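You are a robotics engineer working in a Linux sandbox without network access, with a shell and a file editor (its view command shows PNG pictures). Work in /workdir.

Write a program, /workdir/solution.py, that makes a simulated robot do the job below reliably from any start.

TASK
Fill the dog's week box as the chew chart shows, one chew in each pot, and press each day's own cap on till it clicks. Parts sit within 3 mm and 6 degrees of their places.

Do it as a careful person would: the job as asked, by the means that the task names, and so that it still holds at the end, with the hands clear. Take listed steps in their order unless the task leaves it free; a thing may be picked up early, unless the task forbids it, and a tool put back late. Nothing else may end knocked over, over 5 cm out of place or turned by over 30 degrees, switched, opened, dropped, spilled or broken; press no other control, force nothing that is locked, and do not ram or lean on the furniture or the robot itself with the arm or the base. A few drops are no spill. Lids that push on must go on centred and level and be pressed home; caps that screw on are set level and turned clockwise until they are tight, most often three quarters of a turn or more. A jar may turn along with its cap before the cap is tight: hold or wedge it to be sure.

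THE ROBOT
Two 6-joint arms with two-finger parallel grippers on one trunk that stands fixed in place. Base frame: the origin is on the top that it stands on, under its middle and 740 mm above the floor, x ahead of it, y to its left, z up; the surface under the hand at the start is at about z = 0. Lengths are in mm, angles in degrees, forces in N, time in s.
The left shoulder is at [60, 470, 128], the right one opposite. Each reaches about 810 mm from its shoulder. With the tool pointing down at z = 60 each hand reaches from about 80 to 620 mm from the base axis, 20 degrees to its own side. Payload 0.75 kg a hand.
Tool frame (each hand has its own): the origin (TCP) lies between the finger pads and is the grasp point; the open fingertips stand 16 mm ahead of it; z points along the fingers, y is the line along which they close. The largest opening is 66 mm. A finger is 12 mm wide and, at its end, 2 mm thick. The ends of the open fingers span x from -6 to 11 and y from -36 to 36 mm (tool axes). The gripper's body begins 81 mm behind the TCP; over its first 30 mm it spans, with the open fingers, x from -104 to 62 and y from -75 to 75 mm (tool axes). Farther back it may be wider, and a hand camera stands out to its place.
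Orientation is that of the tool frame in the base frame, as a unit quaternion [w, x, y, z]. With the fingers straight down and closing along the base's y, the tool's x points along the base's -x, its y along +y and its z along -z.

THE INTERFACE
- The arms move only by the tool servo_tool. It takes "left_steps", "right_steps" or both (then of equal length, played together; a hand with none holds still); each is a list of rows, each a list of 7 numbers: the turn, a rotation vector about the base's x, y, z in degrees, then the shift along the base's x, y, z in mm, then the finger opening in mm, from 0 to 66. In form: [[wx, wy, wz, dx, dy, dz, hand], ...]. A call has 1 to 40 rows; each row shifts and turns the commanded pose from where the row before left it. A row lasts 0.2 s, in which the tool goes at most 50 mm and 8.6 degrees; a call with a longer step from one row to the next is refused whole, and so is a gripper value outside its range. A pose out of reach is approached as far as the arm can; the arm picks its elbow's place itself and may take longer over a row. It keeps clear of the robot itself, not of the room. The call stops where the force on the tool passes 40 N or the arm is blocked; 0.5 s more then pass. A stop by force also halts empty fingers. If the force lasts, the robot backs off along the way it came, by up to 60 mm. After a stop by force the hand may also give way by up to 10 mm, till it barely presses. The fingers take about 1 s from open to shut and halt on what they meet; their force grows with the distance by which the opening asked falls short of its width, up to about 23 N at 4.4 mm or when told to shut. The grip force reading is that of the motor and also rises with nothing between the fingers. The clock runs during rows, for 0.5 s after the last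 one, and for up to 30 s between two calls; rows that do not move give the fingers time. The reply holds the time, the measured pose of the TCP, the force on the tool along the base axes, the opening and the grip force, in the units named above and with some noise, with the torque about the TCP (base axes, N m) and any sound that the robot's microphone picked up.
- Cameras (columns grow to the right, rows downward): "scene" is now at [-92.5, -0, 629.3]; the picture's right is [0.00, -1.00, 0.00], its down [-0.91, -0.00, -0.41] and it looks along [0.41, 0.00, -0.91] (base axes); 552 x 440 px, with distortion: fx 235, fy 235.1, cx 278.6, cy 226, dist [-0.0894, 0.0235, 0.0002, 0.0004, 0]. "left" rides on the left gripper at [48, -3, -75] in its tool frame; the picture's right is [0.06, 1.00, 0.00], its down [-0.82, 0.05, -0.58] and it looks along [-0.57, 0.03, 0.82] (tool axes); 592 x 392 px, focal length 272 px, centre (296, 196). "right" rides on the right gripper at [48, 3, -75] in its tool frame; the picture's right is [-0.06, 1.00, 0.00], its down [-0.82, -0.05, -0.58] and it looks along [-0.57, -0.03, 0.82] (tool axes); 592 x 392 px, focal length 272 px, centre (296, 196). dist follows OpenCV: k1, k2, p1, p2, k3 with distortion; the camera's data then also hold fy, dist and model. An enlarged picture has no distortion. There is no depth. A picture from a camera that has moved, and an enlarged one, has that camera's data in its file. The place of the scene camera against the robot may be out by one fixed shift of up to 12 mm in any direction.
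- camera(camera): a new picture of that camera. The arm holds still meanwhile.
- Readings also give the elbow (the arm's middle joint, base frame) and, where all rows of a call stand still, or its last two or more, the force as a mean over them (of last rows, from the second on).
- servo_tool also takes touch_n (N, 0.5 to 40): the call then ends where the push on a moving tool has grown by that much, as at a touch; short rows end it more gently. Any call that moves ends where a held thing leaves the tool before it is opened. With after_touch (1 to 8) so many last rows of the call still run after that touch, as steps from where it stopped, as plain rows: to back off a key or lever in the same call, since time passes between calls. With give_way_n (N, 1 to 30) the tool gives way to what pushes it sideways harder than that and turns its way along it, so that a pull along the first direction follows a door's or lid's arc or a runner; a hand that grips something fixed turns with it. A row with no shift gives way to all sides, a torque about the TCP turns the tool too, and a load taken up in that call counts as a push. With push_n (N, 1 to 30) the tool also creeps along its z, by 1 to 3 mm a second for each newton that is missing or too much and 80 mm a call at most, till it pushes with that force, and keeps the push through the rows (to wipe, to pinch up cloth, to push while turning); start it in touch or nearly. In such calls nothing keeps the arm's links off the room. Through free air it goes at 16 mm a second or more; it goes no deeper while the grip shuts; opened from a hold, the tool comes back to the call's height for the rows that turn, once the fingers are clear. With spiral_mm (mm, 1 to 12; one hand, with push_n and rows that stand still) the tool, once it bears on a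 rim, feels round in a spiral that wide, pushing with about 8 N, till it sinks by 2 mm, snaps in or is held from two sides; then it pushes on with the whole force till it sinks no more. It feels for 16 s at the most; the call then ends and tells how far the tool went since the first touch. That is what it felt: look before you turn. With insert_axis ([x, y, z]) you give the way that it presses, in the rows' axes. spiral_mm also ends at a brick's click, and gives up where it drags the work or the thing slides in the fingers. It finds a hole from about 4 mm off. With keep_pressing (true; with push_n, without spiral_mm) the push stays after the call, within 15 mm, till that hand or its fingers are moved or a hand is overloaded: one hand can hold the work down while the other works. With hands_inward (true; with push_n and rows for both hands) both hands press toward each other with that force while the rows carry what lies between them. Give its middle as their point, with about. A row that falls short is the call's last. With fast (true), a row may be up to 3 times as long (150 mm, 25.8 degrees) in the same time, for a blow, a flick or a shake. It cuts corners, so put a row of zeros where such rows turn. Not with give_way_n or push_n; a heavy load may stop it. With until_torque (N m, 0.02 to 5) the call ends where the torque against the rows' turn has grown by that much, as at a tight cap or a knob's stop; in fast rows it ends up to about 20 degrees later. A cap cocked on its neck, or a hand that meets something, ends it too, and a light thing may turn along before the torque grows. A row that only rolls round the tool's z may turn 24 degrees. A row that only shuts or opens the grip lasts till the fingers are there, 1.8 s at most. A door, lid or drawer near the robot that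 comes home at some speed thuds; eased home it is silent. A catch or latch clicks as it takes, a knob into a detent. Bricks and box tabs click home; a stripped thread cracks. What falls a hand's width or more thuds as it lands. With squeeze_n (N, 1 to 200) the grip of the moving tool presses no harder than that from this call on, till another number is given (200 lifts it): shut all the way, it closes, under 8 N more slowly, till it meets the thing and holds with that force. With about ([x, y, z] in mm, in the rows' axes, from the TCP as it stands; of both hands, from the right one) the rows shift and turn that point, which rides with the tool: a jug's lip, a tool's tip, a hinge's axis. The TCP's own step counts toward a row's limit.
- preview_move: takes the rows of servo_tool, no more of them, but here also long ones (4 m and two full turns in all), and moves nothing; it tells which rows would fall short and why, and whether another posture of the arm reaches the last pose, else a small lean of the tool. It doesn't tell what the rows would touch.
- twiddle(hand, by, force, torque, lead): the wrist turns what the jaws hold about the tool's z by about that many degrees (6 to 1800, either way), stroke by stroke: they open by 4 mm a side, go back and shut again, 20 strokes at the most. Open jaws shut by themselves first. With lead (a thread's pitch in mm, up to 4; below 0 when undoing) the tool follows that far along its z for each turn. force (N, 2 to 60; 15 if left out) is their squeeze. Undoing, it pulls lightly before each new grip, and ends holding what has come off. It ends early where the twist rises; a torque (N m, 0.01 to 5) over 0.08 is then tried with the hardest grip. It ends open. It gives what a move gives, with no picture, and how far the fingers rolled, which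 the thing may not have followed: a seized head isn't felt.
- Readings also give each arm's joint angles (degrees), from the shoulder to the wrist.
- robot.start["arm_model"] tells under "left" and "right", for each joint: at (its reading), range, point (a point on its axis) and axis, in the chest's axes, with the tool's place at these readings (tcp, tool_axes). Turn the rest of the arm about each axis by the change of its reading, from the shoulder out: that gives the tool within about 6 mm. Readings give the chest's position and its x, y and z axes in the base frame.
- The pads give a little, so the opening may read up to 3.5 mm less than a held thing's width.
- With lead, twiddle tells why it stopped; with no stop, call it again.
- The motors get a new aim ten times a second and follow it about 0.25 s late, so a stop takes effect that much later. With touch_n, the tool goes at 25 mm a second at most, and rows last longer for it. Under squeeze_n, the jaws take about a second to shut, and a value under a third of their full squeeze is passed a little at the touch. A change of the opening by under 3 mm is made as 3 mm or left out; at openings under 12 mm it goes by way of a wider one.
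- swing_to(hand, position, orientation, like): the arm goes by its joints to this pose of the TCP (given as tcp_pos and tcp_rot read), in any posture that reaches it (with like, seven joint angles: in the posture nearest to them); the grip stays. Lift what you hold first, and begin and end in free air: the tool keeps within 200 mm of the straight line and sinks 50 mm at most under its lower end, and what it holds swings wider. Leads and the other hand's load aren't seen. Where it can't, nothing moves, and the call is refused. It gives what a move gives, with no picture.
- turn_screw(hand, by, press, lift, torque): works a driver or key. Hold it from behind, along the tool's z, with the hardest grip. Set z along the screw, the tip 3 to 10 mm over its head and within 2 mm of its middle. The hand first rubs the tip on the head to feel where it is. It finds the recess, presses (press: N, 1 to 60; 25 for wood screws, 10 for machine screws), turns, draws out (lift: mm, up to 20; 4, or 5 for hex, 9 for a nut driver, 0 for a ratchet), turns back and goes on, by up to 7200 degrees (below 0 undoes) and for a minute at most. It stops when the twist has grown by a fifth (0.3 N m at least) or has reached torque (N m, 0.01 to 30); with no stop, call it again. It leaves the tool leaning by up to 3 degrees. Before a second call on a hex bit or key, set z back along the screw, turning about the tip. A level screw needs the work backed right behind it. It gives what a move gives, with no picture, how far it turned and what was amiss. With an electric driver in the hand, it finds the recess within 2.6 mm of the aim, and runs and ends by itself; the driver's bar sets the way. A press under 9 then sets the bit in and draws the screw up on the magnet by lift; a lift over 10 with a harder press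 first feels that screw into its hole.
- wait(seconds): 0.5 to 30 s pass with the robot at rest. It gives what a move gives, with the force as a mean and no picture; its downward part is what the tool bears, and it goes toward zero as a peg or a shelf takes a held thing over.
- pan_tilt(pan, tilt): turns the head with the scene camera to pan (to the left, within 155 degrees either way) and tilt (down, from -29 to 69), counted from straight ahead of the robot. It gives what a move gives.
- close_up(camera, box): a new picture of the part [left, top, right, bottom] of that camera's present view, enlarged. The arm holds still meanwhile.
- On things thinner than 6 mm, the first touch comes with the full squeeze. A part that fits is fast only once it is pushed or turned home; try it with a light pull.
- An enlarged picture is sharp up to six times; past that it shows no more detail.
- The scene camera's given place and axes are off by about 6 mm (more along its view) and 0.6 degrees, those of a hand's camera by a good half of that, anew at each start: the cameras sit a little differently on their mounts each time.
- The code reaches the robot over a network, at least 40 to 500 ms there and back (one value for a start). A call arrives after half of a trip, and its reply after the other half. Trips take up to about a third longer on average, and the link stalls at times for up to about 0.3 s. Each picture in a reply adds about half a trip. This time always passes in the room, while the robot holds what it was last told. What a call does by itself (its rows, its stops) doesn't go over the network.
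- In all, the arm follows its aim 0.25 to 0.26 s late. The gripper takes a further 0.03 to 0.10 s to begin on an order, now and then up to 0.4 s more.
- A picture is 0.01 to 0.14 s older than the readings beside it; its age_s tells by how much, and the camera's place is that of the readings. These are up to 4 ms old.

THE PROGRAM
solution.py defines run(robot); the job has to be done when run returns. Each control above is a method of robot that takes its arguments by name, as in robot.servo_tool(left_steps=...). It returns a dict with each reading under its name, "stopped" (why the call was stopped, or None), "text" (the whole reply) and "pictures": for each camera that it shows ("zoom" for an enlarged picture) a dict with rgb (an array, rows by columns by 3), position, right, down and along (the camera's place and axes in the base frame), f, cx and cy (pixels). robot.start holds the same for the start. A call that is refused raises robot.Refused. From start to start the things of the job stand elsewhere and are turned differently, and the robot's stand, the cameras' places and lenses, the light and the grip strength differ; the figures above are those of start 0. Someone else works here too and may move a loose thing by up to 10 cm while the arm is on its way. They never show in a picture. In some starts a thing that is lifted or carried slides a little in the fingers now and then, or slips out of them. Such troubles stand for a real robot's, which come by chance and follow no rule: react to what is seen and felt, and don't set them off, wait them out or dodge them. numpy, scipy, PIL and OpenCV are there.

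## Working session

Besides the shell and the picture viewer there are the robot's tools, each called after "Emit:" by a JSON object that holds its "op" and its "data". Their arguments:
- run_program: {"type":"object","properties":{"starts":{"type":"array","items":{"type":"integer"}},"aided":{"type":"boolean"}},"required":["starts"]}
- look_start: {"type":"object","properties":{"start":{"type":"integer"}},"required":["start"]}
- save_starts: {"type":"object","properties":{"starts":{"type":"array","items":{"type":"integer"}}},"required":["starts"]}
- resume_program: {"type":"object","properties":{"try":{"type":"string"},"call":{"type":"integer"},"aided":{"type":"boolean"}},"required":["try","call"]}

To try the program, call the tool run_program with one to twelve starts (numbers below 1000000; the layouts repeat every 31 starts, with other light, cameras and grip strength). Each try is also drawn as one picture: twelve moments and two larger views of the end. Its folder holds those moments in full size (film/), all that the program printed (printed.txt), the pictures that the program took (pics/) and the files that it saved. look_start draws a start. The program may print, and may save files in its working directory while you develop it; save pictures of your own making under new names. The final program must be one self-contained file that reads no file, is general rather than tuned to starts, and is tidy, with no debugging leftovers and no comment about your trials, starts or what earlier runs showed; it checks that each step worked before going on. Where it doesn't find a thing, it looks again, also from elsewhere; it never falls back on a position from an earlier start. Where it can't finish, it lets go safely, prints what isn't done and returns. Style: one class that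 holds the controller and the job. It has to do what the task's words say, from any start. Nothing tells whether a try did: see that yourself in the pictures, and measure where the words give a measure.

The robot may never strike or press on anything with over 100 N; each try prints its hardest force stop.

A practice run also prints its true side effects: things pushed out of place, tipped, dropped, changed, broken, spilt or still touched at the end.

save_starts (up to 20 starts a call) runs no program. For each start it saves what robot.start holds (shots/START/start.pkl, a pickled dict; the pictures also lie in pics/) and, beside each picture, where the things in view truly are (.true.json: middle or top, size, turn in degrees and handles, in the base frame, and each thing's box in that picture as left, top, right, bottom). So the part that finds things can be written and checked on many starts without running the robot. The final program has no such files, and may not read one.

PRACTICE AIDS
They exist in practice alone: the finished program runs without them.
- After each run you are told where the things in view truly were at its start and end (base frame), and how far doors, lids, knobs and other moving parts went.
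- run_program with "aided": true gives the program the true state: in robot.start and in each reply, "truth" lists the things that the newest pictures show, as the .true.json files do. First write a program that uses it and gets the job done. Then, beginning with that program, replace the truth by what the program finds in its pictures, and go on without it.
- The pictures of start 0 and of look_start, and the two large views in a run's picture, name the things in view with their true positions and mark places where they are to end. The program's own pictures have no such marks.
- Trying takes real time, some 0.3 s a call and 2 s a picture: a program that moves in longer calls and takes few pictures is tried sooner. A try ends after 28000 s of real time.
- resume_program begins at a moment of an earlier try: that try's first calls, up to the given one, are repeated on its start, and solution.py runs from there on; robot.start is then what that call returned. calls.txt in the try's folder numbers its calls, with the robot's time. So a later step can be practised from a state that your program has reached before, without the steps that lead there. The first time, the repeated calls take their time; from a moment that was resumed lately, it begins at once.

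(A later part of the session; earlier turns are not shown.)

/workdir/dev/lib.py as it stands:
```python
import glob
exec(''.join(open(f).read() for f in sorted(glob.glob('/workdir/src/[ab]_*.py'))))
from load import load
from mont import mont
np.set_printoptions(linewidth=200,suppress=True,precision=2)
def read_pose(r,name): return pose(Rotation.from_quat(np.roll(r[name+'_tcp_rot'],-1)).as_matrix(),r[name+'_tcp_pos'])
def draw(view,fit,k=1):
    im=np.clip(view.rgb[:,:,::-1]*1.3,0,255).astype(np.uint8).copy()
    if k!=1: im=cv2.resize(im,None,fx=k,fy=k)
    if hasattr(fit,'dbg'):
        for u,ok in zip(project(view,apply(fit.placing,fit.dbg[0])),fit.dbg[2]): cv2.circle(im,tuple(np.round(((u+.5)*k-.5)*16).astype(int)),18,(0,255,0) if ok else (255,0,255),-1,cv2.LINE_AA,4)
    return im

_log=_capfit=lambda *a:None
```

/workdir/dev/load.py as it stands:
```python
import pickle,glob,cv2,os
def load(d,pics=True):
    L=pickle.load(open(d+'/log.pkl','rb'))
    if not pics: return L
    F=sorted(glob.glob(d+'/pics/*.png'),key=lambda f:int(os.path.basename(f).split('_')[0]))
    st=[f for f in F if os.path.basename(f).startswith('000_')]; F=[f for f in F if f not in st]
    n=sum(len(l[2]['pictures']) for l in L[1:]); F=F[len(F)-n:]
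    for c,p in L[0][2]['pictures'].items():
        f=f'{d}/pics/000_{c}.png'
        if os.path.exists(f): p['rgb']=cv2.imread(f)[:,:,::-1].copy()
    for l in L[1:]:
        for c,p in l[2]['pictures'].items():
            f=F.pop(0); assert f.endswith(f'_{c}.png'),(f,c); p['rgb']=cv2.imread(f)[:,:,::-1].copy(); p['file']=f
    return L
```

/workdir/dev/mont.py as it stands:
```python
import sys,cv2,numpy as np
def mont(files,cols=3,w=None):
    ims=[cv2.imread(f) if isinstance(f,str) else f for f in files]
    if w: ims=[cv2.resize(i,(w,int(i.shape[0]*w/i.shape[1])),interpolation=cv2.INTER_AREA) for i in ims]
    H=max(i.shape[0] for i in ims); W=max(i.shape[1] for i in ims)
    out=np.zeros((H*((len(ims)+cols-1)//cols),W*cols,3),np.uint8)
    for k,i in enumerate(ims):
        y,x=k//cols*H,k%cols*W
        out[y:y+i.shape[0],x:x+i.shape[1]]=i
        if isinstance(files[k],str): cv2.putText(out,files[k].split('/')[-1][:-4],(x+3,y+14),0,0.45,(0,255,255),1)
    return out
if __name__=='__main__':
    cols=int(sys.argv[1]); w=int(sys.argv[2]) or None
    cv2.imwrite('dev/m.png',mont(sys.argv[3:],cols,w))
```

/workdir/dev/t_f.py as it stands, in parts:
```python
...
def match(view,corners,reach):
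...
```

```bash
cd /workdir && cat > dev/t_desc.py <<'E'
import sys,re
from lib import *
for a in sys.argv[1:]:
    d,n=a.split(':');d='runs/'+d;n=int(n);L=load(d,False);print('=====',a)
    lines={}
    for l in open(d+'/dev.txt'):
        m=re.match(r'\[(\d+)\] (.*)',l)
        if m: lines.setdefault(int(m[1]),[]).append(m[2])
    k=n
    while not any(x.startswith('route') for x in lines.get(k,[])): k-=1
    arm='left' if L[n][1].get('camera')=='left' or 'left_steps' in L[n][1] else 'right'
    for j in range(k+1,n+5):
        l=L[j];r=l[2];s=''
        if l[0]=='servo_tool': s=f"rows {len(l[1][arm+'_steps'])} tcp {np.array(r[arm+'_tcp_pos'])} F {np.array(r[arm+'_force'])} w {r[arm+'_gripper_width']} g {r[arm+'_grip_force']} q {np.array(r[arm+'_joint angles'])[[0,1,3,4,5,6]]}"
        T=r.get('truth')
        if T:
            b=[t for t in T if t['name']=='week box'];c=[t for t in T if t['name'].endswith('chew')]
            p=np.array(L[j-1][2][arm+'_tcp_pos']) if arm+'_tcp_pos' in L[j-1][2] else None
            if c and p is not None: c=min(c,key=lambda t:np.linalg.norm(t['centre']-p));s+=f" chew {c['centre']} t{c['tilt']}"
            if b: s+=f" box {b[0]['centre'][:2]}"
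        print(j,l[0][:3],s,' | '.join(x for x in lines.get(j,[])))
E
python3 dev/t_desc.py 028_start65:96 028_start231:327 028_start230:274 028_start228:307 028_start232:429 | cut -c1-210
```

```text
===== 028_start65:96
74 ser rows 34 tcp [314.3 -61.7  92.3] F [-3.6  3.3 -1.7] w 17.2 g 3.7 q [63.2 44.2 48.3  3.7 76.6  1.6] chew [270.0, 422.0, 12.0] t0 box [299.0, 76.0] 
75 cam  chew [315.0, -58.0, 66.0] t2 box [299.0, 76.0] fit joint 0.94 | fit wood 0.93
76 ser rows 9 tcp [316.5 -68.9  79.6] F [  9.5 -16.7   2.3] w 17.2 g 4.3 q [63.5 44.9 49.7  3.4 72.8  1.8] box [299.0, 76.0] 
77 cam  chew [317.0, -65.0, 53.0] t4 box [299.0, 76.0] fit joint 0.91 | fit wood 0.95 | line_up [-3.74  2.69]
78 ser rows 7 tcp [312.  -66.1  74.3] F [ 0.2  0.7 -1.2] w 17.2 g 4.2 q [63.7 44.9 50.6  3.5 73.   1.8] box [299.0, 76.0] 
79 cam  chew [313.0, -63.0, 48.0] t3 box [299.0, 76.0] fit joint 0.94 | fit wood 0.92 | line_up [0.39 0.71]
80 cam  box [299.0, 76.0] fit joint 0.94 | fit wood 0.92 | line_up [ 1.43 -1.21]
81 ser rows 7 tcp [312.6 -66.8  75.1] F [-4.4  8.1 -3.9] w 17.2 g 3.9 q [63.7 44.9 50.6  3.3 72.9  1.8] box [299.0, 76.0] 
82 cam  chew [314.0, -63.0, 49.0] t3 box [299.0, 76.0] fit joint 0.97 | fit wood 0.92 | line_up [ 0.59 -0.92]
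83 ser rows 7 tcp [312.9 -67.2  76.1] F [ 3.  -5.8 -0.4] w 17.2 g 4.1 q [63.7 44.8 50.4  3.3 72.8  1.8] box [299.0, 76.0] 
84 cam  chew [314.0, -64.0, 50.0] t3 box [299.0, 76.0] fit joint 0.94 | fit wood 0.91 | line_up [ 0.3  -0.29]
85 ser rows 10 tcp [312.6 -66.   58. ] F [  4.7 -11.5   1.6] w 17.2 g 4.5 q [63.7 46.5 50.5  3.3 72.6  1.8] box [299.0, 76.0] 
86 ser rows 7 tcp [312.4 -65.3  53.5] F [  6.  -12.8  -0.4] w 17.2 g 3.9 q [63.7 46.5 51.4  3.4 71.7  1.8] chew [313.0, -61.0, 27.0] t2 box [299.0, 76.0] 
87 ser rows 7 tcp [312.1 -65.9  58.2] F [ 3.9 -8.8  0.3] w 17.2 g 3.8 q [63.7 45.9 51.8  3.6 71.4  1.8] chew [313.0, -62.0, 32.0] t2 box [299.0, 76.0] 
88 cam  chew [313.0, -62.0, 32.0] t2 box [299.0, 76.0] fit wood 0.89 | line_up [-0.21  0.37]
89 ser rows 7 tcp [312.5 -66.5  59.1] F [ 1.  -3.5 -0.1] w 17.2 g 4.4 q [63.7 45.9 51.6  3.6 71.4  1.8] box [299.0, 76.0] 
90 ser rows 7 tcp [311.9 -66.1  53.4] F [  6.5 -14.7   0.3] w 17.2 g 4.5 q [63.6 46.3 51.9  3.7 71.1  1.8] chew [312.0, -62.0, 27.0] t2 box [299.0, 76.0] 
91 cam  chew [312.0, -62.0, 27.0] t2 box [299.0, 76.0] fit wood 0.92 | line_up [-0.04  0.97]
92 ser rows 7 tcp [311.4 -65.6  52.4] F [ 1.5 -2.5 -1.2] w 17.2 g 3.9 q [63.7 46.3 52.2  3.7 71.   1.8] box [299.0, 76.0] 
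93 cam  chew [312.0, -61.0, 26.0] t2 box [299.0, 76.0] fit wood 0.89 | line_up [0.17 0.62]
94 ser rows 7 tcp [312.  -67.1  56.3] F [  5.8 -12.2   1. ] w 17.2 g 4.2 q [63.6 46.1 51.8  3.8 71.   1.7] box [299.0, 76.0] 
95 ser rows 7 tcp [312.5 -67.7  57.7] F [-0.1 -0.3 -1.1] w 17.2 g 3.8 q [63.6 46.1 51.6  3.8 71.   1.7] chew [313.0, -64.0, 31.0] t3 box [299.0, 76.0] 
96 ser rows 7 tcp [314.  -68.   57.5] F [-0.4  1.3 -1.2] w 17.2 g 4.4 q [63.5 46.4 51.   3.8 71.3  1.7] chew [315.0, -64.0, 32.0] t3 box [299.0, 76.0] tips [ 3.52  2.47 36.72] z 19.81 lean 10.86 w 17.2 joint le
97 ser rows 2 tcp [313.4 -69.2  58. ] F [ 2.8 -5.3  0.8] w 21.1 g 0.1 q [63.6 46.4 51.   3.8 71.1  1.7] chew [315.0, -67.0, 22.0] t0 box [299.0, 76.0] 
98 ser rows 11 tcp [315.5 -72.   83.3] F [ 2.6 -6.9 -0.1] w 21.1 g 0.1 q [63.6 44.  51.   3.7 70.8  1.7] chew [315.0, -67.0, 22.0] t0 box [299.0, 76.0] 
99 ser rows 2 tcp [315.3 -72.1  83.6] F [-3.2  5.4 -2.7] w 36.3 g 0.1 q [63.6 44.  51.   3.8 70.8  1.7] chew [315.0, -67.0, 22.0] t0 box [299.0, 76.0] 
100 cam  chew [315.0, -67.0, 22.0] t0 box [299.0, 76.0] fit wood 0.91
===== 028_start231:327
301 ser rows 26 tcp [351.1  14.5  86.3] F [ 0.1  0.5 -1.3] w 16.1 g 3.8 q [57.4 43.  51.   0.1 88.  -4.9] chew [250.0, 310.0, 12.0] t0 box [328.0, -34.0] 
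302 cam  chew [346.0, 10.0, 71.0] t1 box [328.0, -34.0] fit skin 0.84 | fit wood 0.97
303 ser rows 9 tcp [350.8  13.7  72.1] F [ 2.9 -3.9 -1. ] w 16.1 g 3.8 q [57.4 42.2 55.2  0.2 83.2 -4.9] box [328.0, -34.0] 
304 cam  chew [346.0, 9.0, 57.0] t2 box [328.0, -34.0] fit skin 0.92 | fit wood 0.96 | line_up [-1.28  1.42]
305 ser rows 7 tcp [349.8  15.7  71.8] F [ 1.6 -2.1 -2.3] w 16.1 g 3.5 q [57.4 42.1 55.3  0.2 83.7 -4.9] box [328.0, -34.0] 
306 cam  chew [345.0, 10.0, 56.0] t1 box [328.0, -34.0] fit skin 1.0 | fit wood 0.96 | line_up [-0.44 -0.1 ]
307 ser rows 8 tcp [349.1  16.   65.6] F [ 1.  -2.7 -0.1] w 16.1 g 4.0 q [57.4 42.9 55.2  0.3 83.9 -4.9] box [328.0, -34.0] 
308 ser rows 7 tcp [349.5  15.4  65.8] F [-6.6 10.1 -3.7] w 16.1 g 4.2 q [57.4 42.9 55.1  0.4 83.7 -5. ] chew [344.0, 10.0, 50.0] t1 box [328.0, -34.0] 
309 ser rows 7 tcp [350.1  14.4  65.6] F [-2.8  4.2 -2.7] w 16.1 g 3.9 q [57.4 42.9 55.1  0.4 83.4 -5. ] chew [345.0, 9.0, 50.0] t1 box [328.0, -34.0] 
310 cam  chew [345.0, 9.0, 50.0] t1 box [328.0, -34.0] fit skin 0.88 | fit wood 0.95 | line_up [ 0.06 -0.06]
311 ser rows 10 tcp [349.7  15.5  48.9] F [ 4.1 -8.1  1.5] w 16.1 g 4.1 q [57.4 44.7 55.1  0.4 83.1 -5. ] box [328.0, -34.0] 
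312 ser rows 7 tcp [350.2  15.2  48.7] F [-3.7  5.8 -1.5] w 16.1 g 3.5 q [57.3 44.7 55.1  0.4 83.  -5. ] chew [345.0, 10.0, 33.0] t0 box [328.0, -34.0] 
313 ser rows 7 tcp [350.4  15.   48.6] F [-3.3  5.3 -2.1] w 16.1 g 4.1 q [57.3 44.7 55.1  0.3 82.8 -5.1] chew [345.0, 10.0, 33.0] t0 box [328.0, -34.0] 
314 cam  chew [345.0, 10.0, 33.0] t0 box [328.0, -34.0] fit wood 0.94 | line_up [-1.89  1.33]
315 ser rows 7 tcp [348.5  16.2  49.4] F [-6.3 10.9 -4.6] w 16.1 g 3.9 q [57.3 44.7 55.   0.6 83.6 -5.1] box [328.0, -34.0] 
316 cam  chew [343.0, 11.0, 34.0] t1 box [328.0, -34.0] fit wood 0.94 | line_up [0.07 0.15]
317 ser rows 7 tcp [349.2  16.1  51. ] F [-2.9  4.2 -0.1] w 16.1 g 3.8 q [57.3 44.7 54.6  0.6 83.9 -5.1] box [328.0, -34.0] 
318 ser rows 8 tcp [349.5  15.7  47.2] F [-2.9  3.9 -1.8] w 16.1 g 3.6 q [57.3 45.1 54.7  0.6 83.6 -5.2] chew [344.0, 11.0, 32.0] t1 box [328.0, -34.0] 
319 ser rows 7 tcp [350.2  15.6  48.1] F [-0.2 -0.3 -0.3] w 16.1 g 3.7 q [57.2 45.1 54.4  0.6 83.7 -5.3] chew [344.0, 11.0, 32.0] t1 box [328.0, -34.0] 
320 cam  chew [344.0, 11.0, 32.0] t1 box [328.0, -34.0] fit wood 0.95 | line_up [-1.05  0.51]
321 ser rows 7 tcp [350.   15.9  48.7] F [-5.5  8.4 -3.5] w 16.1 g 3.9 q [57.2 45.1 54.3  0.6 83.9 -5.3] box [328.0, -34.0] 
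322 cam  chew [344.0, 11.0, 33.0] t1 box [328.0, -34.0] fit wood 0.95 | line_up [-0.91  0.08]
323 ser rows 7 tcp [349.7  15.8  49.2] F [-0.8  1.2 -1.2] w 16.1 g 4.0 q [57.2 45.1 54.3  0.7 84.1 -5.3] box [328.0, -34.0] 
324 cam  chew [344.0, 11.0, 34.0] t1 box [328.0, -34.0] fit wood 0.94 | line_up [-0.56  0.2 ]
325 ser rows 7 tcp [350.   16.2  46.5] F [-4.4  5.8 -1.8] w 16.1 g 4.1 q [57.2 45.4 54.2  0.7 84.  -5.3] box [328.0, -34.0] 
326 ser rows 7 tcp [350.5  15.3  46.6] F [-3.6  5.4 -1.6] w 16.1 g 3.7 q [57.2 45.5 54.2  0.7 83.8 -5.3] chew [345.0, 10.0, 31.0] t1 box [328.0, -34.0] 
327 ser rows 7 tcp [350.8  14.9  46.5] F [-3.7  3.5 -2.3] w 16.1 g 4.4 q [57.1 45.5 54.1  0.7 83.7 -5.3] chew [345.0, 10.0, 31.0] t1 box [328.0, -34.0] tips [ 1.19  1.61 34.23] z 22.17 lean -0.15 w 16.1 skin le
328 ser rows 2 tcp [350.   14.   47.1] F [  7.7 -12.9   5.2] w 20.0 g 0.0 q [57.3 45.4 54.2  0.8 83.5 -5.3] chew [344.0, 9.0, 22.0] t0 box [328.0, -34.0] 
329 ser rows 11 tcp [352.2  10.2  71.6] F [ 1.  -2.8 -1.9] w 20.0 g 0.1 q [57.3 43.2 53.5  0.8 83.9 -5.3] chew [345.0, 9.0, 22.0] t0 box [329.0, -34.0] 
330 ser rows 2 tcp [352.3  10.3  69.6] F [ 2.5 -4.7 -0.4] w 36.1 g 0.0 q [57.3 43.1 53.9  0.8 83.5 -5.3] chew [345.0, 9.0, 22.0] t0 box [329.0, -34.0] 
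331 cam  chew [345.0, 9.0, 22.0] t0 box [329.0, -34.0] fit wood 0.93
===== 028_start230:274
251 ser rows 27 tcp [331.7 -36.3  80.1] F [  5.5 -10.2   2.5] w 17.1 g 4.7 q [62.3 44.2 50.2 -1.6 78.8  0.8] chew [186.0, 304.0, 12.0] t0 box [332.0, -46.0] 
252 cam  chew [325.0, -49.0, 67.0] t2 box [332.0, -46.0] fit joint 1.0 | fit wood 0.92
253 ser rows 9 tcp [328.5 -37.6  70. ] F [ 2.4 -4.1 -0.1] w 17.1 g 4.2 q [62.7 44.4 51.9 -1.8 76.9  1.2] box [332.0, -46.0] 
254 cam  chew [322.0, -50.0, 57.0] t2 box [332.0, -46.0] fit joint 0.9 | fit wood 0.92 | line_up [-1.36  1.09]
255 ser rows 7 tcp [327.9 -37.2  73.1] F [ 0.3  1.  -0.7] w 17.1 g 4.2 q [62.7 44.4 51.2 -1.7 77.9  1.2] box [332.0, -46.0] 
256 cam  chew [321.0, -50.0, 60.0] t2 box [332.0, -46.0] fit joint 0.97 | fit wood 0.94 | line_up [-0.45  0.35]
257 ser rows 8 tcp [327.7 -36.8  62.8] F [-3.3  4.1 -1.4] w 17.1 g 4.8 q [62.7 45.5 51.1 -1.7 77.9  1.2] box [332.0, -46.0] 
258 ser rows 7 tcp [328.4 -37.8  61.2] F [-0.2  0.1 -1.7] w 17.1 g 4.3 q [62.7 45.8 50.9 -1.7 77.7  1.2] chew [321.0, -50.0, 48.0] t1 box [332.0, -46.0] 
259 cam  chew [321.0, -50.0, 48.0] t1 box [332.0, -46.0] fit joint 0.97 | fit wood 0.89 | line_up [ 0.16 -0.45]
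260 ser rows 9 tcp [327.7 -36.7  46.3] F [ 4.2 -7.2  1.1] w 17.1 g 4.5 q [62.7 47.3 50.8 -1.7 77.6  1.2] box [332.0, -46.0] 
261 ser rows 7 tcp [328.  -37.1  46.4] F [ 2.1 -3.2  0.1] w 17.1 g 4.5 q [62.7 47.3 50.8 -1.7 77.5  1.2] chew [320.0, -49.0, 33.0] t1 box [332.0, -46.0] 
262 ser rows 7 tcp [328.2 -37.5  46. ] F [  6.7 -14.5   1.2] w 17.1 g 4.5 q [62.7 47.3 50.8 -1.7 77.2  1.2] chew [321.0, -50.0, 33.0] t1 box [332.0, -46.0] 
263 cam  chew [321.0, -50.0, 33.0] t1 box [332.0, -46.0] fit wood 0.9 | line_up [-0.31  1.57]
264 ser rows 7 tcp [327.8 -36.   45.8] F [-2.8  5.8 -3.2] w 17.1 g 4.5 q [62.7 47.3 50.9 -1.8 77.6  1.2] box [332.0, -46.0] 
265 cam  chew [320.0, -48.0, 33.0] t1 box [332.0, -46.0] fit wood 0.92 | line_up [ 0.06 -0.38]
266 ser rows 7 tcp [328.1 -36.3  47. ] F [-5.6 11.6 -4.3] w 17.1 g 4.4 q [62.7 47.3 50.5 -1.8 77.9  1.2] box [332.0, -46.0] 
267 ser rows 7 tcp [328.2 -37.6  49.3] F [-8.1 14.2 -1.8] w 17.1 g 4.8 q [62.7 47.5 49.9 -1.7 78.3  1.2] chew [321.0, -50.0, 36.0] t1 box [332.0, -46.0] 
268 ser rows 7 tcp [328.4 -38.6  47.4] F [ 0.5 -0.5  0. ] w 17.1 g 5.1 q [62.8 48.1 49.  -1.7 78.8  1.2] chew [321.0, -51.0, 34.0] t1 box [332.0, -46.0] 
269 cam  chew [321.0, -52.0, 34.0] t1 box [332.0, -46.0] fit wood 0.9 | line_up [-0.57  2.72]
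270 ser rows 7 tcp [328.4 -36.7  47.4] F [ 0.1  0.4 -2.5] w 17.1 g 5.1 q [62.8 48.1 49.1 -2.  79.2  1.2] box [332.0, -46.0] 
271 cam  chew [321.0, -49.0, 34.0] t2 box [332.0, -46.0] fit wood 0.92 | line_up [-0.19 -0.27]
272 ser rows 7 tcp [328.2 -37.   47.5] F [-2.2  4.5 -0.8] w 17.1 g 5.0 q [62.8 48.1 49.  -1.9 79.2  1.2] box [332.0, -46.0] 
273 ser rows 7 tcp [327.8 -36.8  46.5] F [-2.7  5.5 -2.1] w 17.1 g 4.5 q [62.8 48.1 49.2 -1.8 79.1  1.1] chew [320.0, -49.0, 33.0] t2 box [332.0, -46.0] 
274 ser rows 7 tcp [328.3 -37.7  49.8] F [-4.5  7.9 -2.4] w 17.1 g 5.2 q [62.8 48.2 48.4 -1.7 79.7  1.1] chew [320.0, -50.0, 36.0] t1 box [332.0, -46.0] tips [-0.53  0.44 40.27] z 22.79 lean 7.94 w 17.1 joint l
275 ser rows 2 tcp [328.7 -37.7  50. ] F [-2.5  4.6 -0.6] w 21.1 g 0.1 q [62.8 48.2 48.4 -1.8 79.7  1.1] chew [321.0, -50.0, 22.0] t0 box [332.0, -46.0] 
276 ser rows 11 tcp [330.2 -42.2  71.9] F [  4.8 -10.2   0.5] w 21.1 g 0.0 q [62.8 46.2 48.  -1.7 79.4  1. ] chew [321.0, -50.0, 22.0] t0 box [332.0, -46.0] 
277 ser rows 2 tcp [330.2 -41.7  72.2] F [ 1.  -3.4 -2.8] w 36.1 g 0.0 q [62.7 46.2 48.  -1.7 79.6  0.9] chew [321.0, -50.0, 22.0] t0 box [332.0, -46.0] 
278 cam  chew [321.0, -50.0, 22.0] t0 box [332.0, -46.0] fit wood 0.91
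===== 028_start228:307
291 ser rows 20 tcp [383.3 175.   81.5] F [-0.5  0.6  0.2] w 17.5 g 2.4 q [44.2 21.3 89.3 -4.3 71.8  8.1] chew [295.0, 447.0, 12.0] t0 box [283.0, 196.0] 
292 cam  chew [377.0, 174.0, 68.0] t1 box [283.0, 196.0] fit joint 0.85 | fit wood 0.89
293 ser rows 9 tcp [380.  168.   71.1] F [-4.6  4.5 -2.9] w 17.5 g 2.4 q [45.  20.6 92.5 -3.9 66.3  8.6] box [283.0, 196.0] 
294 cam  chew [374.0, 166.0, 58.0] t3 box [283.0, 196.0] fit joint 1.0 | fit wood 0.86 | line_up [-0.58  1.34]
295 ser rows 9 tcp [379.7 168.1  62.8] F [ 2.  -2.3 -0.1] w 17.5 g 2.7 q [45.  21.7 92.3 -3.9 66.2  8.6] box [283.0, 196.0] 
296 cam  chew [374.0, 166.0, 49.0] t2 box [283.0, 196.0] fit joint 1.0 | fit wood 0.88 | line_up [0.36 0.41]
297 ser rows 10 tcp [378.5 169.6  51.5] F [-2.6  1.5 -0.1] w 17.5 g 2.6 q [45.  23.3 92.3 -3.9 66.3  8.6] box [283.0, 196.0] 
298 ser rows 8 tcp [378.7 169.5  51.5] F [-5.   6.  -1.7] w 17.5 g 2.5 q [45.  23.3 92.2 -3.9 66.3  8.6] chew [372.0, 168.0, 38.0] t1 box [283.0, 196.0] 
299 ser rows 8 tcp [378.8 170.1  47.4] F [-3.8  2.2 -4. ] w 17.5 g 1.9 q [44.9 23.9 92.2 -3.9 66.3  8.5] chew [372.0, 169.0, 34.0] t1 box [283.0, 196.0] 
300 cam  chew [372.0, 169.0, 34.0] t1 box [283.0, 196.0] fit wood 0.87 | line_up [-0.04  0.36]
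301 ser rows 7 tcp [379.3 169.8  47.5] F [ 0.7  0.  -1.6] w 17.5 g 2.3 q [44.9 23.9 92.1 -3.9 66.2  8.5] box [283.0, 196.0] 
302 ser rows 7 tcp [379.5 169.8  47.5] F [ 3.8 -4.6  2.3] w 17.5 g 2.4 q [44.8 23.9 92.1 -3.9 66.2  8.4] chew [373.0, 168.0, 34.0] t1 box [283.0, 196.0] 
303 ser rows 7 tcp [379.4 170.   47.5] F [-1.9  1.1 -2.8] w 17.5 g 2.1 q [44.8 23.9 92.1 -3.9 66.3  8.4] chew [373.0, 169.0, 34.0] t1 box [283.0, 196.0] 
304 cam  chew [373.0, 169.0, 34.0] t1 box [283.0, 196.0] fit wood 0.89 | line_up [-0.62  0.38]
305 ser rows 7 tcp [379.6 170.   47.6] F [-3.3  2.3 -1.6] w 17.5 g 2.6 q [44.8 23.9 92.1 -3.9 66.3  8.3] box [283.0, 196.0] 
306 ser rows 7 tcp [379.6 170.   47.8] F [-4.9  5.8 -2.5] w 17.5 g 2.3 q [44.8 23.9 92.  -3.9 66.4  8.3] chew [373.0, 169.0, 35.0] t1 box [283.0, 196.0] 
307 ser rows 7 tcp [379.7 169.9  48.3] F [-5.6  4.9 -2.8] w 17.5 g 2.2 q [44.8 24.  91.8 -3.9 66.6  8.3] chew [373.0, 169.0, 35.0] t1 box [283.0, 196.0] tips [-1.65  0.89 35.91] z 24.27 lean 0.12 w 17.5 joint l
308 ser rows 2 tcp [380.1 170.1  48.3] F [ 3.7 -3.6  2.8] w 20.2 g 0.1 q [44.8 23.9 91.8 -3.9 66.6  8.4] chew [375.0, 170.0, 22.0] t0 box [284.0, 196.0] 
309 ser rows 12 tcp [383.7 167.   77.9] F [ 3.5 -3.2  1.6] w 21.6 g 0.0 q [44.7 20.1 91.8 -3.7 66.5  8.2] chew [375.0, 169.0, 22.0] t0 box [284.0, 195.0] 
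310 ser rows 2 tcp [383.6 167.   77.8] F [ 2.5 -2.5  1.4] w 36.5 g 0.1 q [44.7 20.1 91.8 -3.7 66.5  8.2] chew [375.0, 169.0, 22.0] t0 box [284.0, 195.0] 
311 cam  chew [375.0, 169.0, 22.0] t0 box [284.0, 195.0] fit wood 0.91
===== 028_start232:429
400 ser rows 20 tcp [320.9  97.7  81.6] F [ 3.3 -2.8  0. ] w 17.2 g 3.7 q [55.6 22.4 87.3 -1.6 69.5 -0.9] chew [319.0, 100.0, 66.0] t1 box [330.0, -37.0] 
401 cam  chew [319.0, 100.0, 66.0] t1 box [330.0, -37.0] fit joint 0.92 | fit wood 0.95
402 ser rows 9 tcp [317.6  96.1  72.2] F [ 0.3 -1.1 -2.6] w 17.2 g 3.7 q [55.8 21.7 90.5 -1.  65.  -0.8] box [330.0, -37.0] 
403 cam  chew [316.0, 98.0, 56.0] t3 box [330.0, -37.0] fit joint 0.76 | fit wood 0.95 | line_up [-0.82  1.7 ]
404 ser rows 7 tcp [317.6  97.5  72.4] F [-2.   1.7 -3.9] w 17.2 g 3.9 q [55.8 21.7 90.5 -1.2 65.3 -0.8] box [330.0, -37.0] 
405 cam  chew [316.0, 99.0, 56.0] t2 box [330.0, -37.0] fit joint 0.88 | fit wood 0.96 | line_up [-0.55 -0.09]
406 ser rows 8 tcp [317.5  98.7  67.1] F [-1.5  0.5 -0.8] w 17.2 g 4.3 q [55.7 22.3 90.4 -1.1 65.5 -0.9] box [330.0, -37.0] 
407 ser rows 7 tcp [318.4  99.2  65.4] F [ 2.4 -3.8  0.5] w 17.2 g 3.5 q [55.6 22.5 90.5 -1.1 65.3 -1. ] chew [317.0, 101.0, 49.0] t1 box [330.0, -37.0] 
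408 cam  chew [317.0, 101.0, 49.0] t1 box [330.0, -37.0] fit joint 0.8 | fit wood 0.92 | line_up [-0.22 -2.94]
409 ser rows 7 tcp [318.8  96.8  65.6] F [ 1.5 -4.8  0. ] w 17.2 g 4.4 q [55.5 22.5 90.5 -0.6 64.8 -1.3] box [330.0, -37.0] 
410 cam  chew [317.0, 99.0, 50.0] t2 box [330.0, -37.0] fit joint 0.92 | fit wood 0.89 | line_up [-0.47 -0.39]
411 ser rows 10 tcp [318.3  99.2  50.4] F [ 1.5 -1.6 -0.3] w 17.2 g 3.4 q [55.4 24.4 90.6 -0.6 64.5 -1.4] box [330.0, -37.0] 
412 ser rows 7 tcp [317.9 100.   49.8] F [-1.1 -0.1 -1.2] w 17.2 g 3.5 q [55.4 24.4 90.6 -0.6 64.7 -1.5] chew [316.0, 102.0, 34.0] t0 box [330.0, -37.0] 
413 ser rows 7 tcp [318.6  99.3  50. ] F [ 3.7 -5.6  0.6] w 17.2 g 3.9 q [55.4 24.4 90.6 -0.7 64.4 -1.5] chew [317.0, 102.0, 34.0] t0 box [330.0, -37.0] 
414 cam  chew [317.0, 102.0, 34.0] t0 box [330.0, -37.0] fit wood 0.91 | line_up [-1.48 -1.  ]
415 ser rows 7 tcp [318.2  98.5  50.1] F [ 1.4 -1.4 -2.4] w 17.2 g 3.8 q [55.4 24.4 90.6 -0.5 64.3 -1.6] box [330.0, -37.0] 
416 cam  chew [317.0, 101.0, 34.0] t1 box [330.0, -37.0] fit wood 0.9 | line_up [-1.19 -0.1 ]
417 ser rows 7 tcp [317.   98.5  50.5] F [-0.8  1.3 -2.1] w 17.2 g 4.0 q [55.4 24.4 90.6 -0.2 64.5 -1.5] box [330.0, -37.0] 
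418 cam  chew [315.0, 101.0, 35.0] t1 box [330.0, -37.0] fit wood 0.91 | line_up [ 0.17 -0.06]
419 ser rows 7 tcp [317.9  97.9  50.2] F [-0.9  1.8 -1.6] w 17.2 g 4.1 q [55.4 24.4 90.6 -0.2 64.2 -1.6] box [330.0, -37.0] 
420 ser rows 7 tcp [318.   98.1  49.9] F [-0.9 -0.9  0. ] w 17.2 g 4.1 q [55.3 24.4 90.7 -0.2 64.2 -1.6] chew [316.0, 100.0, 34.0] t1 box [330.0, -37.0] 
421 ser rows 7 tcp [318.4  97.8  49.6] F [ 0.8 -0.9 -1. ] w 17.2 g 4.1 q [55.3 24.4 90.8 -0.2 63.9 -1.8] chew [317.0, 100.0, 34.0] t1 box [330.0, -37.0] 
422 cam  chew [317.0, 100.0, 34.0] t1 box [330.0, -37.0] fit wood 0.91 | line_up [-1.46  0.98]
423 ser rows 7 tcp [317.3  97.6  49.5] F [ 2.6 -4.8 -2.4] w 17.2 g 3.7 q [55.3 24.4 90.8  0.2 64.  -1.9] box [330.0, -37.0] 
424 cam  chew [315.0, 100.0, 34.0] t1 box [330.0, -37.0] fit wood 0.93 | line_up [-0.03  1.21]
425 ser rows 7 tcp [317.2  97.9  49.6] F [ 3.2 -5.   0.2] w 17.2 g 3.8 q [55.3 24.3 90.8  0.2 64.  -1.9] box [330.0, -37.0] 
426 cam  chew [315.0, 100.0, 34.0] t1 box [330.0, -37.0] fit wood 0.9 | line_up [0.08 0.94]
427 ser rows 7 tcp [317.   98.3  49.7] F [ 0.9 -0.7 -2.4] w 17.2 g 3.8 q [55.3 24.3 90.9  0.2 64.  -1.9] box [330.0, -37.0] 
428 cam  chew [315.0, 100.0, 34.0] t1 box [330.0, -37.0] fit wood 0.93 | line_up [0.22 0.61]
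429 ser rows 7 tcp [317.5  97.5  49.4] F [ 1.5 -2.4 -0.2] w 17.2 g 4.2 q [55.3 24.3 90.9  0.2 63.7 -1.9] box [330.0, -37.0] tips [-0.36  0.3  35.49] z 24.4 lean 0.63 w 17.2 joint left | at release [-1.72 -0.47 
430 ser rows 2 tcp [317.3  97.4  49.5] F [ 4.2 -6.   0. ] w 21.1 g 0.0 q [55.3 24.3 91.   0.2 63.6 -1.9] chew [316.0, 99.0, 22.0] t0 box [330.0, -37.0] 
431 ser rows 12 tcp [319.8  93.8  74.9] F [ 2.5 -4.3 -1.6] w 21.1 g 0.1 q [55.3 21.1 90.9  0.3 63.5 -2. ] chew [316.0, 99.0, 22.0] t0 box [330.0, -37.0] 
432 ser rows 2 tcp [319.8  93.9  74.9] F [ 3.9 -5.2  0.3] w 36.1 g 0.0 q [55.3 21.1 91.   0.3 63.5 -2. ] chew [316.0, 99.0, 22.0] t0 box [330.0, -37.0] 
433 cam  chew [316.0, 99.0, 22.0] t0 box [330.0, -37.0] fit wood 0.87
```

```bash
cd /workdir; ls; ls src src_v3 dev; wc -l src/* solution.py; cat dev/build.sh
```

```text
__pycache__
dev
final_a.py
final_b.py
pics
runs
shots
solution.py
src
src_v1
src_v2
src_v3
start0
dev:
base.py
boxdata.pkl
boxes.py
build.sh
check.py
core0.py
crop.py
drop.py
ed.py
exp1.py
exp2.py
exp3.py
exp4.py
exp5.py
exp_pot.py
exp_prev.py
exp_rel.py
exp_rel2.py
fc.py
fm.py
fr.py
fr2.py
full.py
g1.py
geo.py
guard.py
held.pkl
hist.py
inpot.pkl
inpot.py
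inpot22.pkl
inpot25.pkl
inpot26.pkl
inpot28.pkl
jd.py
jd2.py
kin.py
lab.pkl
lay.py
layouts.pkl
lib.py
load.py
m.png
mk_held.py
mk_sv.py
mont.py
moves.py
ov0.png
ov1.png
ov2.png
ov3.png
overview.py
plan_new.txt
plan_old.txt
ray.py
rec.py
rel.py
rel2.py
rel3.py
seq.py
shape.pkl
shape.py
shape2.py
show.py
sol_015.py
stats.py
steps.py
sv
sv.py
t_b2.py
t_box.py
t_cap.py
t_cap2.py
t_cap3.py
t_chart.py
t_col.py
t_desc.py
t_drag.py
t_err.py
t_f.py
t_f2.py
t_held.py
t_inpot.py
t_inpot2.py
t_k.py
t_kf.py
t_lab.py
t_lab2.py
t_last.py
t_one.py
t_plan.py
t_replay.py
t_sight.py
t_slide.py
t_sv.py
t_sv2.py
tr.py
v1.py
verify.py

src:
a_geom.py
b_vision.py
c_job.py

src_v3:
a_geom.py
b_vision.py
c_job.py
   208 src/a_geom.py
   513 src/b_vision.py
   897 src/c_job.py
  1588 solution.py
  3206 total
#!/bin/bash
# dev/build.sh [extra dev files]; with none, the final program (lines marked DEV are left out)
cd /workdir
if [ $# -gt 0 ]; then cat src/[a-c]_*.py dev/rec.py "$@" > solution.py
else cat src/[a-c]_*.py | grep -v '# DEV$' > solution.py; fi
python3 -m py_compile solution.py && wc -l solution.py
```

```bash
cd /workdir; cat src/a_*.py
```

```text
"""Fill the dog's week box as the chew chart shows and press each day's cap on.

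Lengths are in mm, angles in radians and poses are 4 x 4 matrices. The world frame is the robot's
base frame with the table top at z = 0.
"""
from collections import Counter
from functools import lru_cache
from types import SimpleNamespace

import cv2
import numpy as np
from scipy.ndimage import gaussian_filter1d, uniform_filter1d
from scipy.spatial.transform import Rotation

DEG = np.pi / 180
DAYS = ("sunday", "monday", "tuesday", "wednesday", "thursday", "friday", "saturday")
# Each chew's number of sides, its width across them and the radius of its corners.
CHEWS = {"flea": (4, 16.0, 3.2), "joint": (4, 18.0, 9.0), "skin": (6, 17.0, 3.0)}

# The week box in its own frame: x runs from Sunday to Saturday, the labels lie toward -y.
POT_PITCH, POT_Y, POT_RADIUS, POT_BORE, POT_TOP = 46.0, 11.3, 18.0, 15.0, 36.0
BOARD_HALF, BOARD_TOP, LABEL_Y = (170.0, 42.5), 14.4, -26.75
# Caps and chews are equally high; a cap that is on has its lower edge at CAP_SEAT.
HEIGHT, CAP_RADIUS, CAP_SEAT = 16.0, 21.5, 28.0
DISH_HALF, DISH_FLOOR, DISH_TOP = (100.0, 75.0), 4.0, 12.0
CHART_SIZE, CHART_LEAN, CHART_DEPTH = (420.0, 300.0), 30 * DEG, 193.0

# The point between the fingertips and the one at which things are held, in the tool's frame.
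TIP, GRIP = np.array([3.7, 0.0, 16.0]), np.array([3.7, 0.0, 11.0])
FULL_SQUEEZE = 200
# For each kind of thing: how high it is gripped, the opening before that, the squeeze and the widths it may read.
HOLDS = {"chew": SimpleNamespace(height=14.5, opening=36.0, squeeze=3.5, widths=(11, 24)),
         "cap": SimpleNamespace(height=9.5, opening=62.0, squeeze=FULL_SQUEEZE, widths=(36, 47))}
CARRY_HEIGHT, LOOK_HEIGHT = 70.0, 85.0
# The room that the fingers leave to a pot's rim when they take a chew down into it.
RIM_GAP = 1.5
LEANS, YAWS = np.arange(-30, 31, 10) * DEG, np.arange(0, 360, 15) * DEG
# The range in which each joint is used, and the width of the band in which its ends are shunned.
JOINT_RANGE = np.array([[-140, -60, 26, -75, 14, -165], [140, 79, 160, 75, 122, 165]]) * DEG
JOINT_MARGIN = np.array([3, 1.5, 6, 10, 5, 12]) * DEG
# The effort of a pose that just touches something or has a joint at the end of its range.
TOO_TIGHT = 6.0
# For each joint: how far it trails its command, how much that varies, its stiffness and how unsure its reading is.
FRICTION = np.array([0.13, 1.1, 0.45, 0.1, 0.22, 0.15]) * DEG
SCATTER = np.array([0.1, 0.22, 0.27, 0.13, 0.2, 0.15]) * DEG
STIFFNESS = np.array([100, 280, 420, 25, 60, 20]) * 1000.0
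JOINT_DOUBT = np.array([1.0, 1.0, 1.2, 3.0, 2.0, 3.0]) * DEG
# The covariance of the errors of the six joint readings and of the scene camera's shift in x and y.
OFFSET_DOUBT = np.diag(np.r_[JOINT_DOUBT, 10, 10] ** 2)

# The mat's colour in white light, and for each other colour its hue (degrees) and least and most saturation.
MAT = (56, 72, 65)
COLOURS = {
    "grey": (0, -0.04, 0.04), "wood": (66, 0.17, 0.33), "mat": (-176, 0.04, 0.13),
    "sunday": (32, 0.42, 1), "monday": (53, 0.38, 1), "tuesday": (82, 0.29, 1), "wednesday": (147, 0.24, 1),
    "thursday": (-148, 0.23, 1), "friday": (-107, 0.27, 1), "saturday": (-68, 0.19, 1),
    "flea": (32, 0.22, 1), "joint": (50, 0.11, 0.38), "skin": (120, 0.13, 1),
}


# ---------------------------------------------------------------- poses and the arm's geometry

def rot(vector):
    return cv2.Rodrigues(np.array(vector, float))[0]


def rot_y(angle):
    c, s = np.cos(angle), np.sin(angle)
    return np.array([[c, 0, s], [0, 1, 0], [-s, 0, c]])


def rot_z(angle):
    c, s = np.cos(angle), np.sin(angle)
    return np.array([[c, -s, 0], [s, c, 0], [0, 0, 1]])


def turn_of(axes):
    return Rotation.from_matrix(axes).as_rotvec()


def wrap(angle, period=2 * np.pi):
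    return (angle + period / 2) % period - period / 2


def pose(axes=np.eye(3), place=(0, 0, 0)):
    matrix = np.eye(4)
    matrix[:3, :3], matrix[:3, 3] = axes, place
    return matrix


def inv(matrix):
    return pose(matrix[:3, :3].T, -matrix[:3, :3].T @ matrix[:3, 3])


def apply(matrix, points):
    return np.asarray(points) @ matrix[:3, :3].T + matrix[:3, 3]


def small_pose(step):
    """The pose of a step (shift, rotation vector)."""
    return pose(rot(step[3:]), step[:3])


def step_of(matrix):
    return np.r_[matrix[:3, 3], turn_of(matrix[:3, :3])]


def tool_axes(yaw, lean=0.0):
    """Fingers down, the camera looking toward yaw, leaning that way about the closing line."""
    return rot_z(yaw) @ rot_y(np.pi - lean)


def stance_pose(stance):
    """The tool's pose for a stance: the grip point's x, y and z, then the tool's yaw and lean."""
    axes = tool_axes(*stance[3:])
    return pose(axes, stance[:3] - axes @ GRIP)


def stance_of(tool):
    yaw = np.arctan2(-tool[0, 1], tool[1, 1])
    ahead = rot_z(-yaw) @ tool[:3, 2]
    return np.r_[apply(tool, GRIP), yaw, np.arctan2(ahead[0], -ahead[2])]


def at_height(stance, z):
    return np.r_[stance[:2], z, stance[3:]]


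def yaw_of(matrix):
    return np.arctan2(matrix[1, 0], matrix[0, 0])


def tilt_of(matrix):
    return np.arccos(np.clip(matrix[2, 2], -1, 1))


def forward(arm, q):
    axes = rot_z(q[0]) @ rot_y(q[1])
    place = arm.shoulder + arm.links[0] * axes[:, 2]
    axes = axes @ rot_y(q[2])
    place = place + arm.links[1] * axes[:, 2]
    axes = axes @ rot_z(q[3]) @ rot_y(q[4]) @ rot_z(q[5])
    return pose(axes, place + arm.links[2] * axes[:, 2])


def inverse(arm, tool):
    """Waist, shoulder, elbow, forearm roll, wrist and tool roll; out of reach, the elbow is straight."""
    upper, fore, hand = arm.links
    wrist = tool[:3, 3] - hand * tool[:3, 2] - arm.shoulder
    bend = np.arccos(np.clip((wrist @ wrist - upper ** 2 - fore ** 2) / (2 * upper * fore), -1, 1))
    waist = np.arctan2(wrist[1], wrist[0])
    shoulder = np.arctan2(np.hypot(*wrist[:2]), wrist[2]) - np.arctan2(fore * np.sin(bend), upper + fore * np.cos(bend))
    rest = (rot_z(waist) @ rot_y(shoulder + bend)).T @ tool[:3, :3]
    return np.array([waist, shoulder, bend, np.arctan2(rest[1, 2], rest[0, 2]),
                     np.arccos(np.clip(rest[2, 2], -1, 1)), np.arctan2(rest[2, 1], -rest[2, 0])])


def point_slopes(arm, q, point=(0, 0, 0)):
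    """The shift of a point of the tool and the tool's turn (base axes) for a unit turn of each joint."""
    here, columns = forward(arm, q), []
    for nudge in np.eye(6) * 1e-4:
        there = forward(arm, q + nudge)
        turn = there[:3, :3] @ here[:3, :3].T
        columns.append([*(apply(there, point) - apply(here, point)), turn[2, 1], turn[0, 2], turn[1, 0]])
    return np.array(columns).T / 1e-4


def sag(q):
    """What the command must add for the arm's weight."""
    return np.array([0, -2 * DEG * np.sin(q[1]), 0, 0, 0, 0])


def read_pose(reply, name):
    return pose(Rotation.from_quat(np.roll(reply[name + "_tcp_rot"], -1)).as_matrix(), reply[name + "_tcp_pos"])


def picture_pose(picture):
    left, _, right = np.linalg.svd(np.c_[picture["right"], picture["down"], picture["along"]])
    return pose(left @ right, picture["position"])


@lru_cache
def hand_points(opening):
    """Points on the fingers, the way that their tips close, the gripper's body and the wrist, in the tool's frame."""
    fingers = [(x, side * (opening / 2 + y), 16 - back) for back in (0, 5, 10, 17, 27, 42, 65) for side in (-1, 1)
               for x in (-1.2 - 0.36 * back, 3.7, 8.7 + 0.2 * back) for y in (0.06 * back, min(2.5 + 0.44 * back, 29))]
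    fingers += [(3.7, side * (opening / 2 - closed), 16) for side in (-1, 1) for closed in (3, 6, 9)]
    body = [(x, y, z) for x in np.linspace(-104, 62, 7) for y in np.linspace(-75, 75, 7) for z in (-81, -111)]
    return np.vstack([fingers, body] + [ring(50, z, 8) for z in (-150, -190, -230)])


def block(place, half, radius, top, margin, slope=0.0):
    """An obstacle: an upright block with rounded corners round a pose, whose top may rise along its y."""
    return [*place[:2, 3], yaw_of(place), *np.maximum(np.array(half) - radius, 0), radius, top, slope, margin]


def post(place, radius, top, margin):
    return block(pose(place=(*place[:2], 0)), (0, 0), radius, top, margin)


def gaps(points, obstacles):
    """How far each point lies beside each obstacle, and how far above it."""
    x, y, yaw, half_x, half_y, radius, top, slope = obstacles.T[:8, :, None]
    local = (points[:, 0] - x + 1j * (points[:, 1] - y)) * np.exp(-1j * yaw)
    beside = np.hypot(np.maximum(np.abs(local.real) - half_x, 0), np.maximum(np.abs(local.imag) - half_y, 0)) - radius
    return beside, (points[:, 2] - top - slope * local.imag) / np.hypot(1, slope)
```

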